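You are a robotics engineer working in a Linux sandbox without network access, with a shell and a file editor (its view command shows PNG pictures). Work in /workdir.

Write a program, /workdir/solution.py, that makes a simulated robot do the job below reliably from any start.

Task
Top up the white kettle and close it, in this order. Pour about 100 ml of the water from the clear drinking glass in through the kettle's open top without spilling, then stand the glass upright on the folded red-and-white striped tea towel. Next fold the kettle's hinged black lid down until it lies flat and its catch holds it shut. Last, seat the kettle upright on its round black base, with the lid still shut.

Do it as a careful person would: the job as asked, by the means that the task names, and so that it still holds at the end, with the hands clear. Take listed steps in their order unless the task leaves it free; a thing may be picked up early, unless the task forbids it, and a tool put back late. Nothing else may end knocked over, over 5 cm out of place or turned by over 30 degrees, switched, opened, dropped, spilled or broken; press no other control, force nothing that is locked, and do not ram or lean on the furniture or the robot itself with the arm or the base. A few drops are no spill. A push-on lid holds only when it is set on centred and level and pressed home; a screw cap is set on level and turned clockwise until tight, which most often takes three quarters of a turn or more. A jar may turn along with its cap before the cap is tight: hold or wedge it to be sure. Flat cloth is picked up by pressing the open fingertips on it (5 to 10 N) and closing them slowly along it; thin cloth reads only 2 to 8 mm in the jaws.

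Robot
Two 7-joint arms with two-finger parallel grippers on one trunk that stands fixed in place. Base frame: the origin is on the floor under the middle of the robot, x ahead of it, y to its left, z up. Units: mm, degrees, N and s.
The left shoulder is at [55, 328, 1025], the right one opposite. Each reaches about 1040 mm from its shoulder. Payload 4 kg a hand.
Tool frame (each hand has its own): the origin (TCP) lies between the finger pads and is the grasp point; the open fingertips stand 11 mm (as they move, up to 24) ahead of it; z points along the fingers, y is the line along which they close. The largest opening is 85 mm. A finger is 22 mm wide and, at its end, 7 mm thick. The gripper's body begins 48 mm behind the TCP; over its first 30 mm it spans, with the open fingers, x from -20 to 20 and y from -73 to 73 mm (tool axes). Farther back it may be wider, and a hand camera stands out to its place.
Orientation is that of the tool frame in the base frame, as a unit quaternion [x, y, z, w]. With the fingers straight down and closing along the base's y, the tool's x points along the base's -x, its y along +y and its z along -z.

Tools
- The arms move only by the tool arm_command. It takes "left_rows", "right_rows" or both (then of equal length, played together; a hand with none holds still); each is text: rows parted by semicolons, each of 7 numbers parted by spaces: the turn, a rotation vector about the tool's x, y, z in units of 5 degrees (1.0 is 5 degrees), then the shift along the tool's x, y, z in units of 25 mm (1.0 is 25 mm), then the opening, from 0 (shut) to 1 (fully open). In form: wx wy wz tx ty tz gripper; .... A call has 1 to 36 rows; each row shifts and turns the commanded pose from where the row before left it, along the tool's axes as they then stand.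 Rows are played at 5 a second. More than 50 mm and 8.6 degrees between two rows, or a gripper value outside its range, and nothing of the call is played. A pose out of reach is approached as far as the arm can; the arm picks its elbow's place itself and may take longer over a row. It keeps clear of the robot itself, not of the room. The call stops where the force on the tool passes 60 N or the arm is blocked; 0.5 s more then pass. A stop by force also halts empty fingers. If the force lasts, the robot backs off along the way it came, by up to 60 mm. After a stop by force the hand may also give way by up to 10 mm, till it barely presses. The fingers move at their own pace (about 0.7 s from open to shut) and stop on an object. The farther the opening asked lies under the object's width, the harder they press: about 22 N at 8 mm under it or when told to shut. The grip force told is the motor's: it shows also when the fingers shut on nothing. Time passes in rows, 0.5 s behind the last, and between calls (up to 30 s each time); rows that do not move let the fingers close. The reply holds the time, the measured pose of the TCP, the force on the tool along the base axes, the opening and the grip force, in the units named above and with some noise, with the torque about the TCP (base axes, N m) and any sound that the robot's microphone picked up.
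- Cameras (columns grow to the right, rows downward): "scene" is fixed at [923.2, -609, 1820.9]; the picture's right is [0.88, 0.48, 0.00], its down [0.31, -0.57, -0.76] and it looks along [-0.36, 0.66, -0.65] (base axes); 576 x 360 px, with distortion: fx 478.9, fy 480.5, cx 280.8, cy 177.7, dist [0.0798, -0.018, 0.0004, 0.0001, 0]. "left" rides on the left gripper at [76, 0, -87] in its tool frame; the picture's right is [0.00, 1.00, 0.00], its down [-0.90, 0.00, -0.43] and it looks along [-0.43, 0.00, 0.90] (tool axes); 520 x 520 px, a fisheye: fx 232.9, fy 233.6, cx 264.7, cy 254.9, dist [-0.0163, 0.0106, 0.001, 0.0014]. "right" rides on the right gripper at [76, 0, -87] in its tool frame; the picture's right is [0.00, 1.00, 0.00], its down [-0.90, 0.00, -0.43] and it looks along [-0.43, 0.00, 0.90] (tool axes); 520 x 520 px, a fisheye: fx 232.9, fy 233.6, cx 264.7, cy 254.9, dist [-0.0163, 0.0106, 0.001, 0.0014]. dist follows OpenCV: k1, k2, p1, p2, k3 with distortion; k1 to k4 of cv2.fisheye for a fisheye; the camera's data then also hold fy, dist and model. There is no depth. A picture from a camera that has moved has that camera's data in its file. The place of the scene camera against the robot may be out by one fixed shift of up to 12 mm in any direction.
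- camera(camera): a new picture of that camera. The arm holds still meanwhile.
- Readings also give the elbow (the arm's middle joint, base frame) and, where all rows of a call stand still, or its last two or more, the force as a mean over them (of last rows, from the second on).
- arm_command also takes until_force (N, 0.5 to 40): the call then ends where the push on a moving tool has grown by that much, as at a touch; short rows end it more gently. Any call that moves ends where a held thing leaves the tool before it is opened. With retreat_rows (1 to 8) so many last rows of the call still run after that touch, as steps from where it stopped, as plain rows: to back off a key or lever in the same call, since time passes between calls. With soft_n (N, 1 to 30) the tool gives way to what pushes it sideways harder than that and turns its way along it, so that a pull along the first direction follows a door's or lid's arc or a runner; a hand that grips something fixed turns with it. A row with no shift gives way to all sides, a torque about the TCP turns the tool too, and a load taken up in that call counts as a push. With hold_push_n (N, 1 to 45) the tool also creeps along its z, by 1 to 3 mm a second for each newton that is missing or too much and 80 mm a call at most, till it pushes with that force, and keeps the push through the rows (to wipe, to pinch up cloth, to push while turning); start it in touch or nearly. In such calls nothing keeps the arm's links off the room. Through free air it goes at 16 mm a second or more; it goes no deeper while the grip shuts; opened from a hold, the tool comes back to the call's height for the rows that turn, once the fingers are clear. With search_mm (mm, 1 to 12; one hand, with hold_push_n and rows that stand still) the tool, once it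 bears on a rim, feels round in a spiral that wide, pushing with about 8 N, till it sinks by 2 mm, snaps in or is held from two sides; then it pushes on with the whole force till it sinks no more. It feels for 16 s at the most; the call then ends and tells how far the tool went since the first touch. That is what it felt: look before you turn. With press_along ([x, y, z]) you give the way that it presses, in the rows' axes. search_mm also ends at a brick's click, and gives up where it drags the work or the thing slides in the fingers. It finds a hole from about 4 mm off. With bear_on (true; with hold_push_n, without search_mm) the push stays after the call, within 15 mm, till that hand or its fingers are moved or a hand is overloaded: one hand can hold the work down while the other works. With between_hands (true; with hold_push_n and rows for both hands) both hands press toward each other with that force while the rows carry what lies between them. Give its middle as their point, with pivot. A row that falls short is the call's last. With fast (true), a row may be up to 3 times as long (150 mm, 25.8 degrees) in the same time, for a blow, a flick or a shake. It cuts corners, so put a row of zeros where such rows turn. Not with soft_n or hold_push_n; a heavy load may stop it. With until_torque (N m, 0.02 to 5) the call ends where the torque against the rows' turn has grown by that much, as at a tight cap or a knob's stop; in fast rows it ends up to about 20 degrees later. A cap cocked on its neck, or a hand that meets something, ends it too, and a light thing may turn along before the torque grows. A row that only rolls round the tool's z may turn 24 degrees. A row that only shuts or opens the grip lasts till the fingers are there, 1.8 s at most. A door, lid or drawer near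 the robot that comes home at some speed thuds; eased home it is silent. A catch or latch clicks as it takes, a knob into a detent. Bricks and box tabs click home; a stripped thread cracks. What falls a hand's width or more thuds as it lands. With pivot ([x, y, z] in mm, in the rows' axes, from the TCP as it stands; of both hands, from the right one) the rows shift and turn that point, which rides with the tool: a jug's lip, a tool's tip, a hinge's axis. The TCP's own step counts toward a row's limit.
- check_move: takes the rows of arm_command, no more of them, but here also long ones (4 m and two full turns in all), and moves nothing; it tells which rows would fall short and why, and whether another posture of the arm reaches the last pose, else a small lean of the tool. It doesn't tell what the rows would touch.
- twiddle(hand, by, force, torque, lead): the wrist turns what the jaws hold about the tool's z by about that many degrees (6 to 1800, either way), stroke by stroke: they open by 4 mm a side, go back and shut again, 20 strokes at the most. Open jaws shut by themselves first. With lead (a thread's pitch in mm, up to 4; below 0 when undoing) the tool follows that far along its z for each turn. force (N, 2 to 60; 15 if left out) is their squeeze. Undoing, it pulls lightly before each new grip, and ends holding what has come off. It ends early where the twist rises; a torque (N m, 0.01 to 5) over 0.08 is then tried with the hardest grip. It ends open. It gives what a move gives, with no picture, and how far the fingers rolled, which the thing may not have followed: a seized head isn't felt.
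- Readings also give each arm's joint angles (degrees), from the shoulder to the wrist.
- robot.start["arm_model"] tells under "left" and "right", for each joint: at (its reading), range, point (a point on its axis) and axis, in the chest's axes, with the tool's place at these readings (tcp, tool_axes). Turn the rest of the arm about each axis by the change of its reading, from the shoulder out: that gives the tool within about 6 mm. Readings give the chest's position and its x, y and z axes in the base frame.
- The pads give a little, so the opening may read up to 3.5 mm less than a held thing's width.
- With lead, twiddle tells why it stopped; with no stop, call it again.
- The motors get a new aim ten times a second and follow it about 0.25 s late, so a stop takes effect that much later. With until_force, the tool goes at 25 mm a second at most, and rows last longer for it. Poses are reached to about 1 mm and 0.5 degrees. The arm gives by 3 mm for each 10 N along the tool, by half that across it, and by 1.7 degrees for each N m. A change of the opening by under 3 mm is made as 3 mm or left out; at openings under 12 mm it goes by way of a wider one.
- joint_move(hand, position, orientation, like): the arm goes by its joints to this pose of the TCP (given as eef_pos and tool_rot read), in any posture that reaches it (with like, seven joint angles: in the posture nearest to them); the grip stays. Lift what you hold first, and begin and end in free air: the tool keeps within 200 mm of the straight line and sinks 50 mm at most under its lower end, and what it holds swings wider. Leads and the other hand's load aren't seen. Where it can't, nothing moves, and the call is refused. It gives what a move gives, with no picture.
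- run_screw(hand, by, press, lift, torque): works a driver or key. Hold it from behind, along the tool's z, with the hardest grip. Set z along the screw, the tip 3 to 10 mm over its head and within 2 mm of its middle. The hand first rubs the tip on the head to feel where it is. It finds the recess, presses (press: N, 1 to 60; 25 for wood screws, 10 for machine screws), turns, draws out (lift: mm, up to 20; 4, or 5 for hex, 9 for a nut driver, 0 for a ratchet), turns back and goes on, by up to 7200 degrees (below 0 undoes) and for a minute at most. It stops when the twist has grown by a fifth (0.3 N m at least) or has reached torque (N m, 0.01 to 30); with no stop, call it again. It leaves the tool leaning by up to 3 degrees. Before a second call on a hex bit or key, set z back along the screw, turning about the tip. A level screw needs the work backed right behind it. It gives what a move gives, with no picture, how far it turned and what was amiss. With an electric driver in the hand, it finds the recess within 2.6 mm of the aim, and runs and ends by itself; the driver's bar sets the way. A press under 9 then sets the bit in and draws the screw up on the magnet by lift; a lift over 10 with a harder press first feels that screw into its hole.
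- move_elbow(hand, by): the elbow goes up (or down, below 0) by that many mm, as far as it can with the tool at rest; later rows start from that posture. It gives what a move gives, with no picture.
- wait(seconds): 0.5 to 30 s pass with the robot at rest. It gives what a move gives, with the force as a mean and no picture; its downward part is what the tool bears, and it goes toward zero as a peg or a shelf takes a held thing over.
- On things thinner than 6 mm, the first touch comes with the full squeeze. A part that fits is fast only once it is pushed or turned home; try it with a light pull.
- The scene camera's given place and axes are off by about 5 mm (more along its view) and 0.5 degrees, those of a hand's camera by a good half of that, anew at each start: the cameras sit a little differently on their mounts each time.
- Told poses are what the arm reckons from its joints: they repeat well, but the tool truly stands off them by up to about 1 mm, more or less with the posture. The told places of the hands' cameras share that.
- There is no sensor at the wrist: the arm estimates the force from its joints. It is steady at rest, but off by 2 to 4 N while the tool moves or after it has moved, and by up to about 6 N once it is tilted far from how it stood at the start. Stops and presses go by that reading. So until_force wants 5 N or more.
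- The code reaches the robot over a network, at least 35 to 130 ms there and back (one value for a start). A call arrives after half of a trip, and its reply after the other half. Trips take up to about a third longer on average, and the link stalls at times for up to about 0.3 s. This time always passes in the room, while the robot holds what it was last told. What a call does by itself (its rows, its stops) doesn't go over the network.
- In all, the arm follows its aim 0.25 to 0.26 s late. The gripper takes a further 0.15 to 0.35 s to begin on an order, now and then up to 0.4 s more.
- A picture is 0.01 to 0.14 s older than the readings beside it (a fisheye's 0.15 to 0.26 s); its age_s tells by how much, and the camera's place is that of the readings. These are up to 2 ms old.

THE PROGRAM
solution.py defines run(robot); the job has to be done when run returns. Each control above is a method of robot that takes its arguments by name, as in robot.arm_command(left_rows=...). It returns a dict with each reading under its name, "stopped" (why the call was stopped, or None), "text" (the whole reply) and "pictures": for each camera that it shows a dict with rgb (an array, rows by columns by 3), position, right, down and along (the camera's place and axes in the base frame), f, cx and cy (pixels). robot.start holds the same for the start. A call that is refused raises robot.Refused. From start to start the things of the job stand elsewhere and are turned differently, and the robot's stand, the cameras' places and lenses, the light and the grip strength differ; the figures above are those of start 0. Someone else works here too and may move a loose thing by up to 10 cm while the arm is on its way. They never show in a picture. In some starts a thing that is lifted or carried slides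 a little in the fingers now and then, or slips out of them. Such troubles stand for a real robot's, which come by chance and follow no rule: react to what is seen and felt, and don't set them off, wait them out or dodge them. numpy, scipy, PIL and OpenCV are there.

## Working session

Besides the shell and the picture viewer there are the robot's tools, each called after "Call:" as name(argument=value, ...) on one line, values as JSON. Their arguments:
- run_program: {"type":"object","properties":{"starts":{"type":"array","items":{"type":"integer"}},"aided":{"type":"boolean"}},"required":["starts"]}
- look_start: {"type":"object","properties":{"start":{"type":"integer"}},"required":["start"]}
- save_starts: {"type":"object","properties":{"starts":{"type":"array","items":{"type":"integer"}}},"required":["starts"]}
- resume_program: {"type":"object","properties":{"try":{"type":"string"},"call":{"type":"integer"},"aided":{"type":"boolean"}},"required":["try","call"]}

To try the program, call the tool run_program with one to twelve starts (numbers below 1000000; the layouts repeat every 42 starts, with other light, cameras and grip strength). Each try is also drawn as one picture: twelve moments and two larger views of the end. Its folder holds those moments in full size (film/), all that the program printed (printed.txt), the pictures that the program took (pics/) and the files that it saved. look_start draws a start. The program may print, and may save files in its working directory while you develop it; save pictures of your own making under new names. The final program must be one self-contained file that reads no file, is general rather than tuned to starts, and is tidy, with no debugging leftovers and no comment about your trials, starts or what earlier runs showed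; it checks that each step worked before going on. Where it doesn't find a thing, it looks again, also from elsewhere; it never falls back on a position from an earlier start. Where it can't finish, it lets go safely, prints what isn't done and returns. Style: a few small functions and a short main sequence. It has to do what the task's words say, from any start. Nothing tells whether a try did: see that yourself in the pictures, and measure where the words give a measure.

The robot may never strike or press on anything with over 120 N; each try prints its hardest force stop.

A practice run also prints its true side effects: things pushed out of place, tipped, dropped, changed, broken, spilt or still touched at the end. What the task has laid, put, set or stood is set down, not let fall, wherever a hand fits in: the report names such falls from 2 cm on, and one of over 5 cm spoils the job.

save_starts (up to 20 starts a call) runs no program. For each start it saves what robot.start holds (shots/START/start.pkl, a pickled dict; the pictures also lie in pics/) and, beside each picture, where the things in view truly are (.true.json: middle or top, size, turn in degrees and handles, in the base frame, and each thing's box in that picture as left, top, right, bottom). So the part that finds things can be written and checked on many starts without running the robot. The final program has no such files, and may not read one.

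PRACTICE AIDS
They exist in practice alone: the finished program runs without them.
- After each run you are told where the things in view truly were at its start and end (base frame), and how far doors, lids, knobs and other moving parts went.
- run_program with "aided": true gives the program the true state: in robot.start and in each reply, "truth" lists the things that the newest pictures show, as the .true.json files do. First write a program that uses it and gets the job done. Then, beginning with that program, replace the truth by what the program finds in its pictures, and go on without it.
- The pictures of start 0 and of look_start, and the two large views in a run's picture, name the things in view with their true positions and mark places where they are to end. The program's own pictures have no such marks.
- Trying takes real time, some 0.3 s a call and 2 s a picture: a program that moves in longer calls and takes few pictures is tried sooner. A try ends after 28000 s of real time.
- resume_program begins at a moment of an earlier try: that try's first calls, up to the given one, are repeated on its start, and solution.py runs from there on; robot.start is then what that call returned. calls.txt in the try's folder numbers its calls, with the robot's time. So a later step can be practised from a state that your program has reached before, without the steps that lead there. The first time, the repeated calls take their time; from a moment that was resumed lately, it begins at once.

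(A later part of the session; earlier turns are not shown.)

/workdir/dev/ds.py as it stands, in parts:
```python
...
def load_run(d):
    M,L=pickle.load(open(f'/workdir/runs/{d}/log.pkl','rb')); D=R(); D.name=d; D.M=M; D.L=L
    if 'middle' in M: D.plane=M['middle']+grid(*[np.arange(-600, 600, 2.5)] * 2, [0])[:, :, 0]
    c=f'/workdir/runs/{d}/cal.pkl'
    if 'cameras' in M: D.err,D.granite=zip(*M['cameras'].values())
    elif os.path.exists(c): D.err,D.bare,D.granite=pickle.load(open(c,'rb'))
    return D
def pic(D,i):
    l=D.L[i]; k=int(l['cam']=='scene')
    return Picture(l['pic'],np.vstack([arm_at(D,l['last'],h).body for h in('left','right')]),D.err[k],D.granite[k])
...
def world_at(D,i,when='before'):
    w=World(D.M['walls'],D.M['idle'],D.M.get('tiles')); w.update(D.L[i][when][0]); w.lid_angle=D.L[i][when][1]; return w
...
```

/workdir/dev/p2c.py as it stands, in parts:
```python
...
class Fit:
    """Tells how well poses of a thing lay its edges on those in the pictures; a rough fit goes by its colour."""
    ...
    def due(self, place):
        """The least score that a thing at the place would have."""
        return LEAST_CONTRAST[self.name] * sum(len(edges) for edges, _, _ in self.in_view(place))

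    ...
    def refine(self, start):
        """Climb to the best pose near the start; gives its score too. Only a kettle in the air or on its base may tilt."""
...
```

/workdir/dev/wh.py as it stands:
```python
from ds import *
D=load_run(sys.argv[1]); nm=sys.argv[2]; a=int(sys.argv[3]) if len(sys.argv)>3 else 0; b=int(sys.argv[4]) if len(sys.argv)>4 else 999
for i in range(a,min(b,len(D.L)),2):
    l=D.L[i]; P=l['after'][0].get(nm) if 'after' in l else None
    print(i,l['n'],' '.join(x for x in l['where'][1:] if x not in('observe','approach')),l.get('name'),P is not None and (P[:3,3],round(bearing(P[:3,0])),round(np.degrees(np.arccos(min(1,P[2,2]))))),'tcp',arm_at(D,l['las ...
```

View /workdir/dev/v.png

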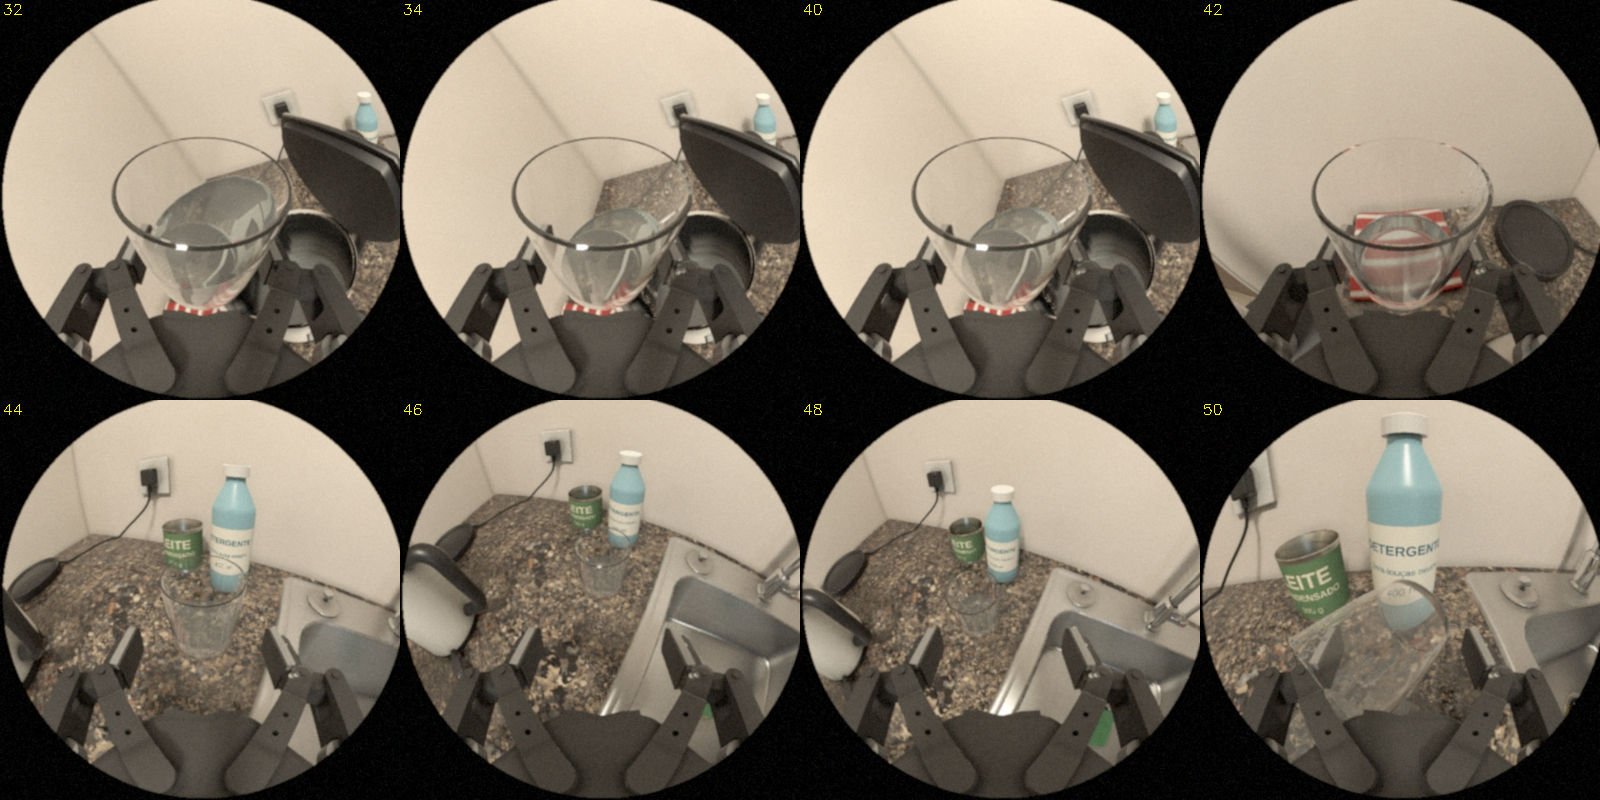

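```bash
cd /workdir/dev; python wh.py 053_start6310 kettle 34 56; python wh.py 053_start6322 kettle 36 76; python lk.py 053_start6310:40:kettle 053_start6310:48:kettle 053_start6322:48:kettle 053_start6322:52:kettle
```

```text
34 126 stand_glass glass (array([ 665.5, -537.8,  910. ]), -142, 0) tcp [ 551.6 -186.9  983.1]
36 134 shut_lid kettle (array([ 666.3, -538.4,  910. ]), -146, 0) tcp [ 459.7 -424.5 1288.3]
38 138 shut_lid kettle (array([ 667.3, -538.9,  910. ]), -147, 0) tcp [ 519.5 -485.2 1245.6]
40 144 shut_lid kettle (array([ 601.2, -501.3,  910. ]), -1, 0) tcp [ 662.  -489.6 1194.3]
42 150 seat_kettle inspect base (array([ 665.6, -538.3,  910. ]), -146, 0) tcp [ 759.6 -268.1 1090.3]
44 154 seat_kettle inspect base (array([ 665.6, -538.3,  910. ]), -146, 0) tcp [ 756.7 -269.  1089.7]
46 161 seat_kettle carry_kettle hook_kettle inspect kettle (array([ 665.4, -538.5,  910. ]), -146, 0) tcp [ 517.6 -362.4 1089.9]
48 170 seat_kettle carry_kettle hook_kettle kettle (array([ 570.6, -511.3,  910. ]), 9, 0) tcp [ 530.9 -563.1 1029. ]
50 175 let_go None (array([ 570.6, -511.3,  910. ]), 9, 0) tcp [ 491.5 -505.6 1071.1]
52 186 seat_kettle inspect base (array([ 665.2, -538.7,  910. ]), -146, 0) tcp [ 705.1 -330.9 1090.2]
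54 190 seat_kettle inspect base (array([ 665.2, -538.7,  910. ]), -146, 0) tcp [ 705.1 -330.9 1090.1]
36 109 pour None False tcp [ 626.3  546.4 1176.9]
38 117 stand_glass towel (array([586. , 576.3, 910. ]), 102, 0) tcp [ 321.5  371.1 1052.8]
40 127 stand_glass glass (array([586. , 576.3, 910. ]), 102, 0) tcp [321.9 376.9 981.4]
42 146 shut_lid kettle (array([586.6, 575.9, 910. ]), 105, 0) tcp [ 395.6  570.  1319.6]
44 151 shut_lid kettle (array([586.9, 574.9, 910. ]), 106, 0) tcp [ 479.4  618.4 1282.3]
46 157 shut_lid kettle (array([586.7, 581.9, 910. ]), -119, 0) tcp [ 557.5  537.  1195.2]
48 164 seat_kettle inspect base (array([586.7, 581.9, 910. ]), -119, 0) tcp [ 435.9  831.  1099.9]
50 173 seat_kettle carry_kettle best_side arrange_kettle kettle (array([586.7, 574.8, 910. ]), 44, 0) tcp [ 536.8  489.9 1145.7]
52 179 seat_kettle carry_kettle best_side arrange_kettle kettle (array([588.4, 575.7, 910. ]), 35, 0) tcp [ 661.9  648.1 1146.4]
54 183 seat_kettle carry_kettle best_side arrange_kettle kettle (array([588.5, 573.8, 910. ]), -38, 0) tcp [ 674.6  636.  1146.6]
56 195 seat_kettle carry_kettle best_side arrange_kettle kettle (array([585.4, 581.5, 910. ]), -111, 0) tcp [ 649.7  461.8 1039.7]
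58 200 seat_kettle carry_kettle best_side arrange_kettle kettle (array([586.3, 575.6, 910. ]), -39, 0) tcp [ 522.3  414.9 1039.7]
60 205 let_go None (array([586.2, 575.1, 910. ]), -118, 0) tcp [ 500.9  358.6 1104.6]
62 213 seat_kettle inspect base (array([586.2, 575.1, 910. ]), -118, 0) tcp [ 403.3  654.7 1090.2]
64 220 seat_kettle carry_kettle best_side arrange_kettle kettle (array([587.3, 577.5, 910. ]), -118, 0) tcp [ 530.1  469.1 1134.7]
66 227 seat_kettle carry_kettle best_side arrange_kettle kettle (array([586.8, 576.7, 910. ]), -118, 0) tcp [ 530.6  471.4 1135. ]
68 232 seat_kettle carry_kettle best_side arrange_kettle kettle (array([587.2, 576.4, 910. ]), -118, 0) tcp [ 530.5  471.4 1135. ]
70 239 seat_kettle carry_kettle best_side arrange_kettle kettle (array([586.5, 575.1, 910. ]), -119, 0) tcp [ 529.7  470.2 1134.8]
72 244 seat_kettle carry_kettle best_side arrange_kettle kettle (array([587.1, 577.1, 910. ]), -118, 0) tcp [ 528.9  470.  1134.7]
74 251 seat_kettle carry_kettle best_side arrange_kettle kettle (array([586.9, 574.9, 910. ]), -118, 0) tcp [ 530.2  471.3 1134.5]
053_start6310:40:kettle ['attempt', 'shut_lid', 'observe', 'observe'] before 230 after 330 
053_start6310:48:kettle ['attempt', 'seat_kettle', 'carry_kettle', 'hook_kettle', 'approach', 'observe', 'observe'] before 257 after 364 
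053_start6322:48:kettle ['attempt', 'seat_kettle', 'inspect', 'approach', 'observe', 'observe'] before 225 after 225 
053_start6322:52:kettle ['attempt', 'seat_kettle', 'carry_kettle', 'best_side', 'arrange_kettle', 'approach', 'observe', 'observe'] before 169 after 205 
```

View /workdir/dev/v.png

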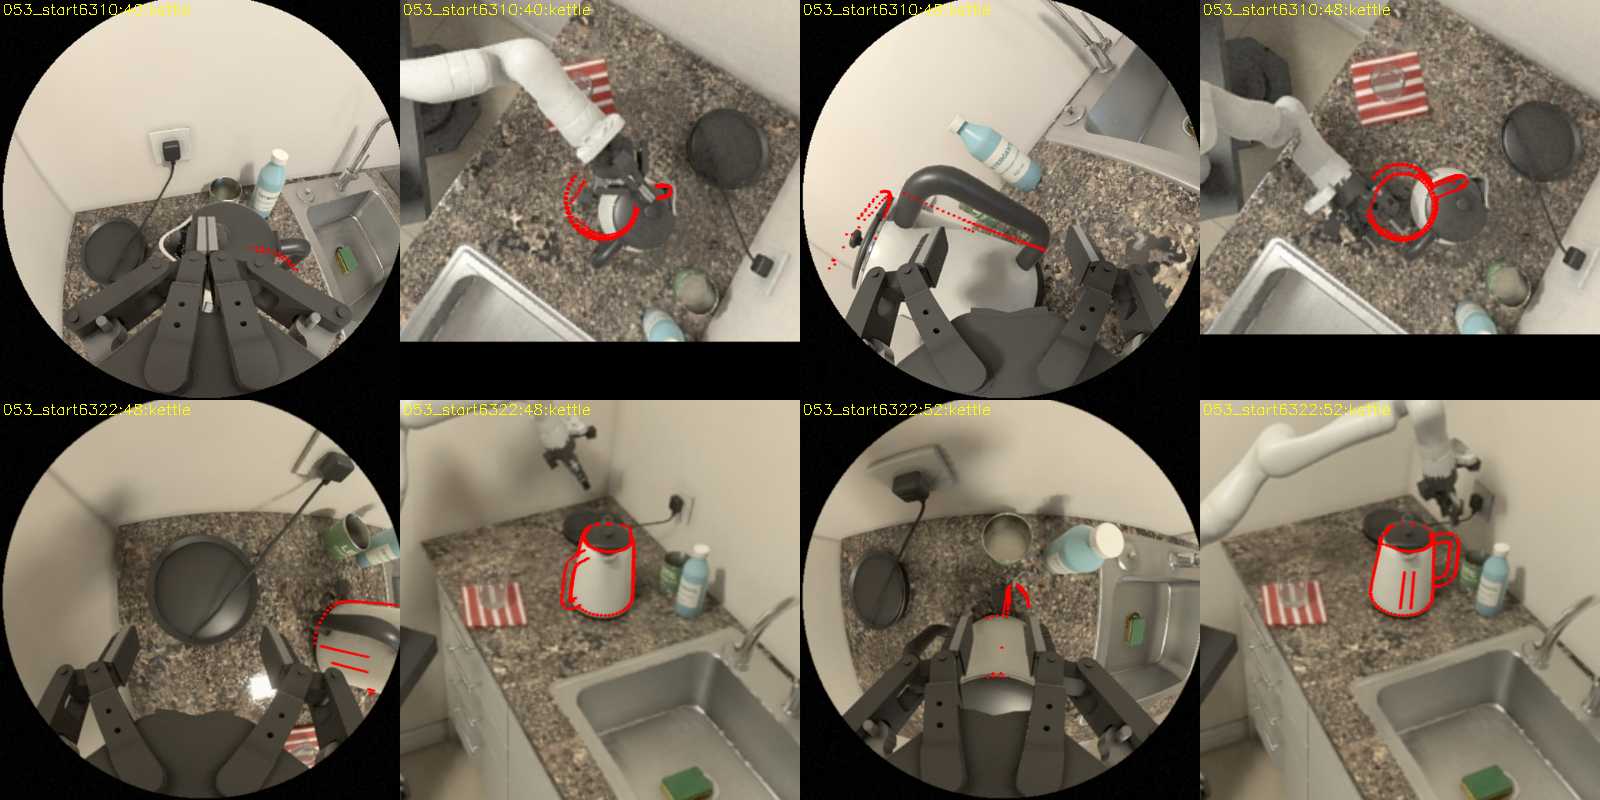

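```bash
cd /workdir/dev; cat > a14.py <<'E'
from ds import *
def show(d,i,nm,j=None):
    D=load_run(d); ps=[pic(D,i),pic(D,i+1)]; wb=world_at(D,j or i); wa=world_at(D,i,'after'); wb.lid_angle=world_at(D,i).lid_angle
    if D.L[i]['load']: wb[D.L[i]['load'][0]]=wa[D.L[i]['load'][0]]
    f=Fit(ps,wb,nm); out=[]
    for P in (wb[nm],wa[nm]):
        s,Q=f.refine(P); out.append('%.0f/%.0f=%.2f'%(s,f.due(Q),s/max(f.due(Q),1)))
    print(d,i,nm,out)
for a in (('053_start6310',40,'kettle'),('053_start6310',48,'kettle'),('053_start6322',46,'kettle'),('053_start6322',50,'kettle',46),('053_start6322',52,'kettle',46),('053_start6322',56,'kettle',46),('053_start6302',42,'towel'),('053_start6302',44,'glass'),('053_start6302',46,'glass'),('053_start6302',48,'glass',46),('053_start6322',8,'glass'),('053_start6322',10,'glass'),('053_start6322',16,'glass'),('053_start6317',16,'kettle'),('053_start6338',58,'kettle'),('053_start6338',62,'kettle')): show(*a)
D=load_run('053_start6302')
for n,k,r in D.M['trace']:
    if n in(166,167): print([ (a,b) for a,b in r.items() if 'reach' in a])
E
python a14.py
```

```text
053_start6310 40 kettle ['230/191=1.20', '330/214=1.54']
053_start6310 48 kettle ['257/251=1.02', '364/293=1.24']
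053_start6322 46 kettle ['194/118=1.64', '230/111=2.08']
053_start6322 50 kettle ['333/196=1.70', '302/209=1.44']
053_start6322 52 kettle ['207/81=2.56', '205/126=1.63']
053_start6322 56 kettle ['116/84=1.39', '140/60=2.33']
053_start6302 42 towel ['10/5=1.92', '10/5=1.92']
053_start6302 44 glass ['34/35=0.99', '34/35=0.99']
053_start6302 46 glass ['22/36=0.61', '72/38=1.88']
053_start6302 48 glass ['30/32=0.92', '68/37=1.83']
053_start6322 8 glass ['35/41=0.86', '35/41=0.86']
053_start6322 10 glass ['28/20=1.37', '28/20=1.37']
053_start6322 16 glass ['38/41=0.91', '38/41=0.91']
053_start6317 16 kettle ['103/71=1.45', '103/71=1.45']
053_start6338 58 kettle ['99/34=2.90', '99/34=2.90']
053_start6338 62 kettle ['96/33=2.89', '96/33=2.89']
[]
[('left hand out of reach, approached as far as the arm can', "row 1 (row 1: the arm would meet the robot's body; short by 13.0 mm and 0.0 degrees)")]
```

```bash
cd /workdir/dev; ls; wc -l p1.py p2a.py p2b.py p3.py p2c.py p2d.py p4.py devw.py aid.py; cat mka.sh; ls /workdir; ls /workdir/runs 2>/dev/null | tail -30
```

```text
a1.py
a10.py
a11.py
a12.py
a13.py
a14.py
a2.py
a3.py
a4.py
a5.py
a6.py
a7.py
a8.py
a9.py
aid.py
b1.py
b10.py
b2.py
b3.py
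b4.py
b5.py
b6.py
b7.py
b8.py
b9.py
base.py
c1.py
c10.py
c11.py
c12.py
c13.py
c14.py
c2.py
c3.py
c3b.py
c4.py
c5.py
c6.py
c7.py
c8.py
c9.py
c9s.py
dbg.py
dbg2.py
dbg3.py
dbg4.py
devw.py
ds.py
e1.py
e10.py
e2.py
e3.py
e4.py
e5.py
e6.py
e7.py
e8.py
e9.py
ed.py
fail5.pkl
fin.pkl
g1.py
hang.py
hang2.py
k0.pkl
k1.pkl
k1.py
k2.py
k3.py
k4.py
kin.py
kr.pkl
ld.py
lk.py
loc0.pkl
loc1.pkl
m0.png
m1.png
m2.png
m3.png
m4.png
mk1.py
mka.sh
mont.py
mv.pkl
mv.py
mv2.py
mv3.py
mv4.py
o1.txt
o2.txt
ov.py
p1.py
p1_c10.py
p1_old.py
p2a.py
p2a_old.py
p2b.py
p2b_old.py
p2c.py
p2c_c10.py
p2c_region.py
p2d.py
p3.py
p3_c10.py
p3_old.py
p4.py
p4_c10.py
p4_c5.py
p4_old.py
pv.py
q.py
r1.png
r1.py
r2.py
r3.py
s1.py
s2.py
s3.py
show.py
sim.py
simall.sh
sl.py
slides.py
t1.py
t10.py
t11.py
t12.py
t13.py
t2.py
t3.py
t4.py
t5.py
t6.py
t7.py
t8.py
t9.py
tab.py
tab2.py
tau2.py
tau3.py
tow.pkl
tr.py
u1.py
u2.py
u3.py
util.py
v.png
v1.py
v2.png
v2.py
w1.py
w2.py
w3.py
w4.py
w5.py
wh.py
x1.py
x10.py
x11.py
x2.py
x3.py
x4.py
x5.py
x6.py
x7.py
x8.py
x9.py
xr.py
z1.py
z2.py
z3.py
z4.py
z5.py
z6.py
z7.py
z8.py
  312 p1.py
   71 p2a.py
   77 p2b.py
  387 p3.py
  170 p2c.py
  144 p2d.py
  428 p4.py
   17 devw.py
   57 aid.py
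 1663 total
cd /workdir/dev; cat p1.py p2a.py p2b.py p3.py p2c.py p2d.py p4.py devw.py aid.py "$@" > ../solution.py; python -m py_compile ../solution.py
__pycache__
dev
pics
runs
shots
solution.py
start0
045_start5089
045_start5137
045_start5182
045_start5226
045_start5269
045_start5312
045_start5355
045_start5399
045_start5419
045_start5464
045_start5507
046_start4211
047_start4211
048_start5419
049_start5419
050_start5419
051_start5419
052_start5419
053_start6300
053_start6302
053_start6306
053_start6308
053_start6310
053_start6311
053_start6317
053_start6322
053_start6326
053_start6336
053_start6338
053_start6341
```

```bash
cd /workdir/dev; cat p1.py
```

```text
"""Top up the kettle from the glass, stand the glass on the towel, shut the lid, seat the kettle.

Units are mm and degrees. A pose is a 4 x 4 matrix in the base frame. A thing's own frame has its
origin under the middle of its foot and z up; the kettle's x points to its handle.
"""
import contextlib
import copy
import functools
import heapq
import itertools

import cv2
import numpy as np
from scipy.ndimage import binary_erosion
from scipy.optimize import least_squares
from scipy.spatial import cKDTree
from scipy.spatial.transform import Rotation

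UP = np.array([0.0, 0.0, 1.0])
WORKTOP, LOW = 910.0, 50.0
OPEN = 85.0
UPPER_ARM, FOREARM, HAND = 420.0, 314.0, 310.0


class Unfinished(Exception):
    """A step could not be done."""


class NoWay(Unfinished):
    """None of the plans for a move is clear."""


# ---------------------------------------------------------------- geometry

def heading(yaw):
    return np.array([np.cos(np.radians(yaw)), np.sin(np.radians(yaw)), 0.0])


def bearing(vector):
    return np.degrees(np.arctan2(vector[1], vector[0]))


def unit(vectors):
    return vectors / np.linalg.norm(vectors, axis=-1, keepdims=True)


def pose(point=(0, 0, 0), turn=(0, 0, 0)):
    """The pose at a point, turned by a rotation vector."""
    result = np.eye(4)
    result[:3, :3], result[:3, 3] = cv2.Rodrigues(np.radians(np.array(turn, float)))[0], point
    return result


def turn_of(transform):
    return np.degrees(Rotation.from_matrix(transform[:3, :3]).as_rotvec())


def tool(point, yaw, pitch, roll=0):
    """A tool pose that points along yaw, pitched down, with the camera on top before the roll."""
    return pose(point, yaw * UP) @ pose(turn=(0, 90 + pitch, 0)) @ pose(turn=(180 + roll) * UP)


def standing(place):
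    """The upright pose on the worktop under a pose."""
    return pose([*place[:2, 3], WORKTOP], bearing(place[:3, 0]) * UP)


def turned(transform, turn, about):
    return pose(about, turn) @ pose(-about) @ transform


def placed(transform, points):
    """Points of a frame in the outer frame; a stack of poses gives a stack of point sets."""
    return points @ transform[..., :3, :3].swapaxes(-1, -2) + transform[..., None, :3, 3]


def carried(transform, spheres):
    """Spheres, as rows of centre and radius, in the outer frame."""
    return np.c_[placed(transform, spheres[:, :3]), spheres[:, 3]]


def blend(poses, mm, degrees, least=1):
    """The straight way through the poses, in steps no longer than given."""
    steps = [poses[0]]
    for a, b in zip(poses, poses[1:]):
        shift, turn = b[:3, 3] - a[:3, 3], turn_of(b @ np.linalg.inv(a))
        count = int(np.ceil(max(np.linalg.norm(shift) / mm, np.linalg.norm(turn) / degrees, least, 1)))
        for part in np.arange(1, count + 1) / count:
            steps.append(pose(part * shift) @ turned(a, part * turn, a[:3, 3]))
    return np.array(steps)


def apart(a, b):
    """The distance and the angle between two poses."""
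    return np.linalg.norm(b[:3, 3] - a[:3, 3]), np.linalg.norm(turn_of(b @ np.linalg.inv(a)))


def wrist_of(poses):
    return poses[..., :3, 3] - HAND * poses[..., :3, 2]


def line(corners, step=10):
    corners = np.array(corners, float)
    return np.vstack([np.linspace(a, b, 1 + int(np.linalg.norm(b - a) / step), endpoint=False)
                      for a, b in zip(corners, corners[1:])] + [corners[-1]])


def ring(radius, height, count):
    angles = np.linspace(0, 2 * np.pi, count, endpoint=False)
    return np.column_stack([radius * np.cos(angles), radius * np.sin(angles), np.full(count, height)])


def lathe(*profile, step=10):
    """Points on a round surface with the given (radius, height) profile."""
    return np.vstack([ring(r, z, 1 + int(2 * np.pi * r / step)) for r, z in line(profile, step)])


def grid(*axes):
    return np.stack(np.meshgrid(*axes, indexing="ij"), -1).astype(float)


def ball_joint(rotations, last):
    """The angles about z, y and z that give each rotation, going on from the last angles without a jump."""
    first = np.degrees(np.arctan2(rotations[:, 1, 2], rotations[:, 0, 2]))
    third = np.degrees(np.arctan2(rotations[:, 2, 1], -rotations[:, 2, 0]))
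    flips = np.unwrap([last[0], *first], period=180)[1:] - first
    second = np.degrees(np.arccos(rotations[:, 2, 2].clip(-1, 1))) * np.cos(np.radians(flips))
    return np.column_stack([first + flips, second, np.unwrap([last[2], *(third + flips)], period=360)[1:]])


# ---------------------------------------------------------------- the arm

class Arm:
    def __init__(self, robot, hand):
        self.robot, self.hand, self.reply = robot, hand, robot.start
        self.model = robot.start["arm_model"][hand]
        self.chest = np.array(robot.start["chest position"])
        self.shoulder = self.chain(self.joints)[1][1]
        upright = np.linalg.inv(self.chain(np.zeros(7))[0])
        self.senses = np.sign([turn_of(self.chain(joints)[0] @ upright).sum() for joints in np.eye(7)])
        self.opening, self.tare = OPEN, 0.0
        self.cameras = {hand: (), "scene": ()}
        self.other = None
        self.heard_click = False
        self.load = self.first_grip = self.taken_from = None

    def call(self, control, **arguments):
        self.reply = getattr(self.robot, control)(**arguments)
        self.heard_click |= "click" in self.reply["text"]

    def read(self, name):
        return np.array(self.reply[f"{self.hand}_{name}"])

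    @property
    def joints(self):
        return self.read("joint angles")

    @property
    def width(self):
        return self.read("gripper_width")

    @property
    def weight(self):
        return -self.read("ft_force")[2] - self.tare

    @property
    def holding(self):
        return self.load and self.load[0]

    @property
    def hooks(self):
        return self.holding == "kettle"

    @property
    def pose(self):
        return pose(self.read("eef_pos"), np.degrees(Rotation.from_quat(self.read("tool_rot")).as_rotvec()))

    @property
    def load_pose(self):
        return self.pose @ self.load[1]

    @property
    def aloft(self):
        return self.load_pose[2, 3] > WORKTOP + LOW

    def chain(self, joints):
        """The tool's pose and a point of each joint at the given joint angles."""
        motion, points = pose(self.chest), []
        for angle, at, point, axis in zip(joints, *(self.model[key] for key in ("at", "point", "axis"))):
            points.append((motion @ [*point, 1])[:3])
            motion = motion @ turned(np.eye(4), (angle - at) * unit(np.array(axis)), np.array(point))
        rest = pose(self.model["tcp"])
        rest[:3, :3] = np.transpose(self.model["tool_axes"])
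        return motion @ rest, np.array(points)

    @property
    def body(self):
        """Spheres that cover the arm and its hand."""
        limb = line([self.shoulder, self.read("elbow"), wrist_of(self.pose)], 50)
        return np.vstack([np.insert(limb, 3, 60, axis=1), carried(self.pose, hand_spheres(self.width)) + [0, 0, 0, 10]])

    def elbow_for(self, wrists, lean):
        """Where the elbow stands when it leans that far to the right of straight up."""
        span = np.linalg.norm(wrists - self.shoulder, axis=-1, keepdims=True)
        out = (wrists - self.shoulder) / span
        right = unit(np.cross(out, UP))
        along = np.minimum((UPPER_ARM ** 2 - FOREARM ** 2 + span ** 2) / (2 * span), UPPER_ARM)
        side = np.cos(np.radians(lean)) * np.cross(right, out) + np.sin(np.radians(lean)) * right
        return self.shoulder + along * out + np.sqrt(UPPER_ARM ** 2 - along ** 2) * side

    @property
    def lean(self):
        leans = np.arange(-120, 121, 10)
        return leans[np.linalg.norm(self.elbow_for(wrist_of(self.pose), leans[:, None]) - self.read("elbow"), axis=1).argmin()]

    def postures(self, poses, leans, joints):
        """The joint angles for close tool poses and their leans, going on from the given angles."""
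        wrists = wrist_of(poses)
        elbows = self.elbow_for(wrists, leans)
        upper, fore = unit(elbows - self.shoulder), unit(wrists - elbows)
        hinge = unit(np.cross(upper, fore))
        upper_axes, fore_axes = (np.stack([np.cross(hinge, limb), hinge, limb], -1) for limb in (upper, fore))
        hand, last = fore_axes.swapaxes(1, 2) @ poses[:, :3, :3] * [-1, -1, 1], joints * self.senses
        bend = np.degrees(np.arccos(np.sum(upper * fore, 1)))
        return np.column_stack([ball_joint(upper_axes, last[:3]), bend, ball_joint(hand, last[4:])]) * self.senses

    def allows(self, postures):
        """Whether the joints keep some degrees from the ends of their ranges, or get no nearer to them."""
        low, high = np.transpose(self.model["range"]) + np.outer([1, -1], [10, 1, 50, 1, 10, 1, 10])
        return np.all((np.minimum(low, self.joints - 3) < postures) & (postures < np.maximum(high, self.joints + 3)))

    def take(self, poses, postures, step_size=20):
        """Go along a leg by the joints. Rows only fill in while the wrist is bent: else the elbow wanders in them."""
        last = self.joints
        for index, (step, joints) in enumerate(zip(poses, postures), 1):
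            if index == len(poses) or (abs(joints[5]) > 5 and np.abs(postures[index] - last).max() > step_size):
                try:
                    self.call("joint_move", hand=self.hand, position=step[:3, 3].tolist(), like=joints.tolist(),
                              orientation=Rotation.from_matrix(step[:3, :3]).as_quat().tolist())
                    self.check(self.reply["stopped"])
                except self.robot.Refused:
                    if last[5] * joints[5] < 20 * 20:
                        raise
                    self.go([step], 15, 4)
                last = joints

    def guide(self, poses):
        """Go through the poses in small steps by the joints, with the elbow leaning as it does."""
        poses = blend(poses, 12, 4)
        self.take(poses[1:], self.postures(poses, self.lean, self.joints)[1:], 8)

    def unwind(self, end):
        """Go straight to a posture by the joints, in free air."""
        for joints in np.linspace(self.joints, end, 2 + int(np.abs(end - self.joints).max() / 45))[1:]:
            self.take([self.chain(joints)[0]], [joints])

    def rows(self, steps):
        moves = np.linalg.inv(steps[:-1]) @ steps[1:]
        rows = [np.r_[turn_of(move) / 5, move[:3, 3] / 25, self.opening / OPEN] for move in moves]
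        return {f"{self.hand}_rows": ";".join(" ".join(f"{value:.4f}" for value in row) for row in rows)}

    def follow(self, poses, mm=40, degrees=7, **options):
        """Move through the poses. Gives the reason if the arm stopped early."""
        steps = blend([self.pose, *poses], mm, degrees)[1:]
        for first in range(0, len(steps), 35):
            part = np.array([self.pose, *steps[first:first + 35]])
            self.call("arm_command", **self.rows(part), **options)
            if self.reply["stopped"] or "out of reach" in self.reply["text"]:
                return self.reply["stopped"] or "out of reach"
        return None

    def holds(self):
        """Whether the glass keeps the fingers apart, or the kettle weighs on them wherever it has to hang free."""
        return (self.weight > 6 or not self.aloft) if self.hooks else self.width > 62

    def check(self, stop=None):
        """A lost load is a failure; so is a stop, unless it was only for a load that shifted in the fingers."""
        if self.load and not self.holds():
            raise Unfinished(f"the {self.holding} has slipped from the hand")
        if stop and "left the tool" not in stop:
            raise Unfinished(f"the arm stopped: {stop}")

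    def go(self, poses, mm=40, degrees=7):
        for goal in poses:
            for _ in range(4):
                stop = self.follow([goal], mm, degrees)
                self.check(stop)
                if not stop:
                    break

    def glide(self, poses, mm):
        """Move through close poses without a halt, unless the load shifts."""
        for _ in range(4):
            stop = self.follow(poses, mm)
            self.check(stop)
            if not stop:
                return
            poses = poses[np.argmin([sum(apart(self.pose, step)) for step in poses]):]

    def grip(self, opening):
        """Set the opening and give the width that the fingers reached."""
        self.opening = opening
        self.follow([self.pose])
        return self.width

    def look(self):
        """The pictures of the hand's and the scene's camera, once the arm is at rest."""
        self.call("wait", seconds=0.7)
        body = np.vstack([self.body, self.other.body])
        return [Picture(self.robot.camera(camera=name)["pictures"][name], body, *learnt)
                for name, learnt in self.cameras.items()]
```

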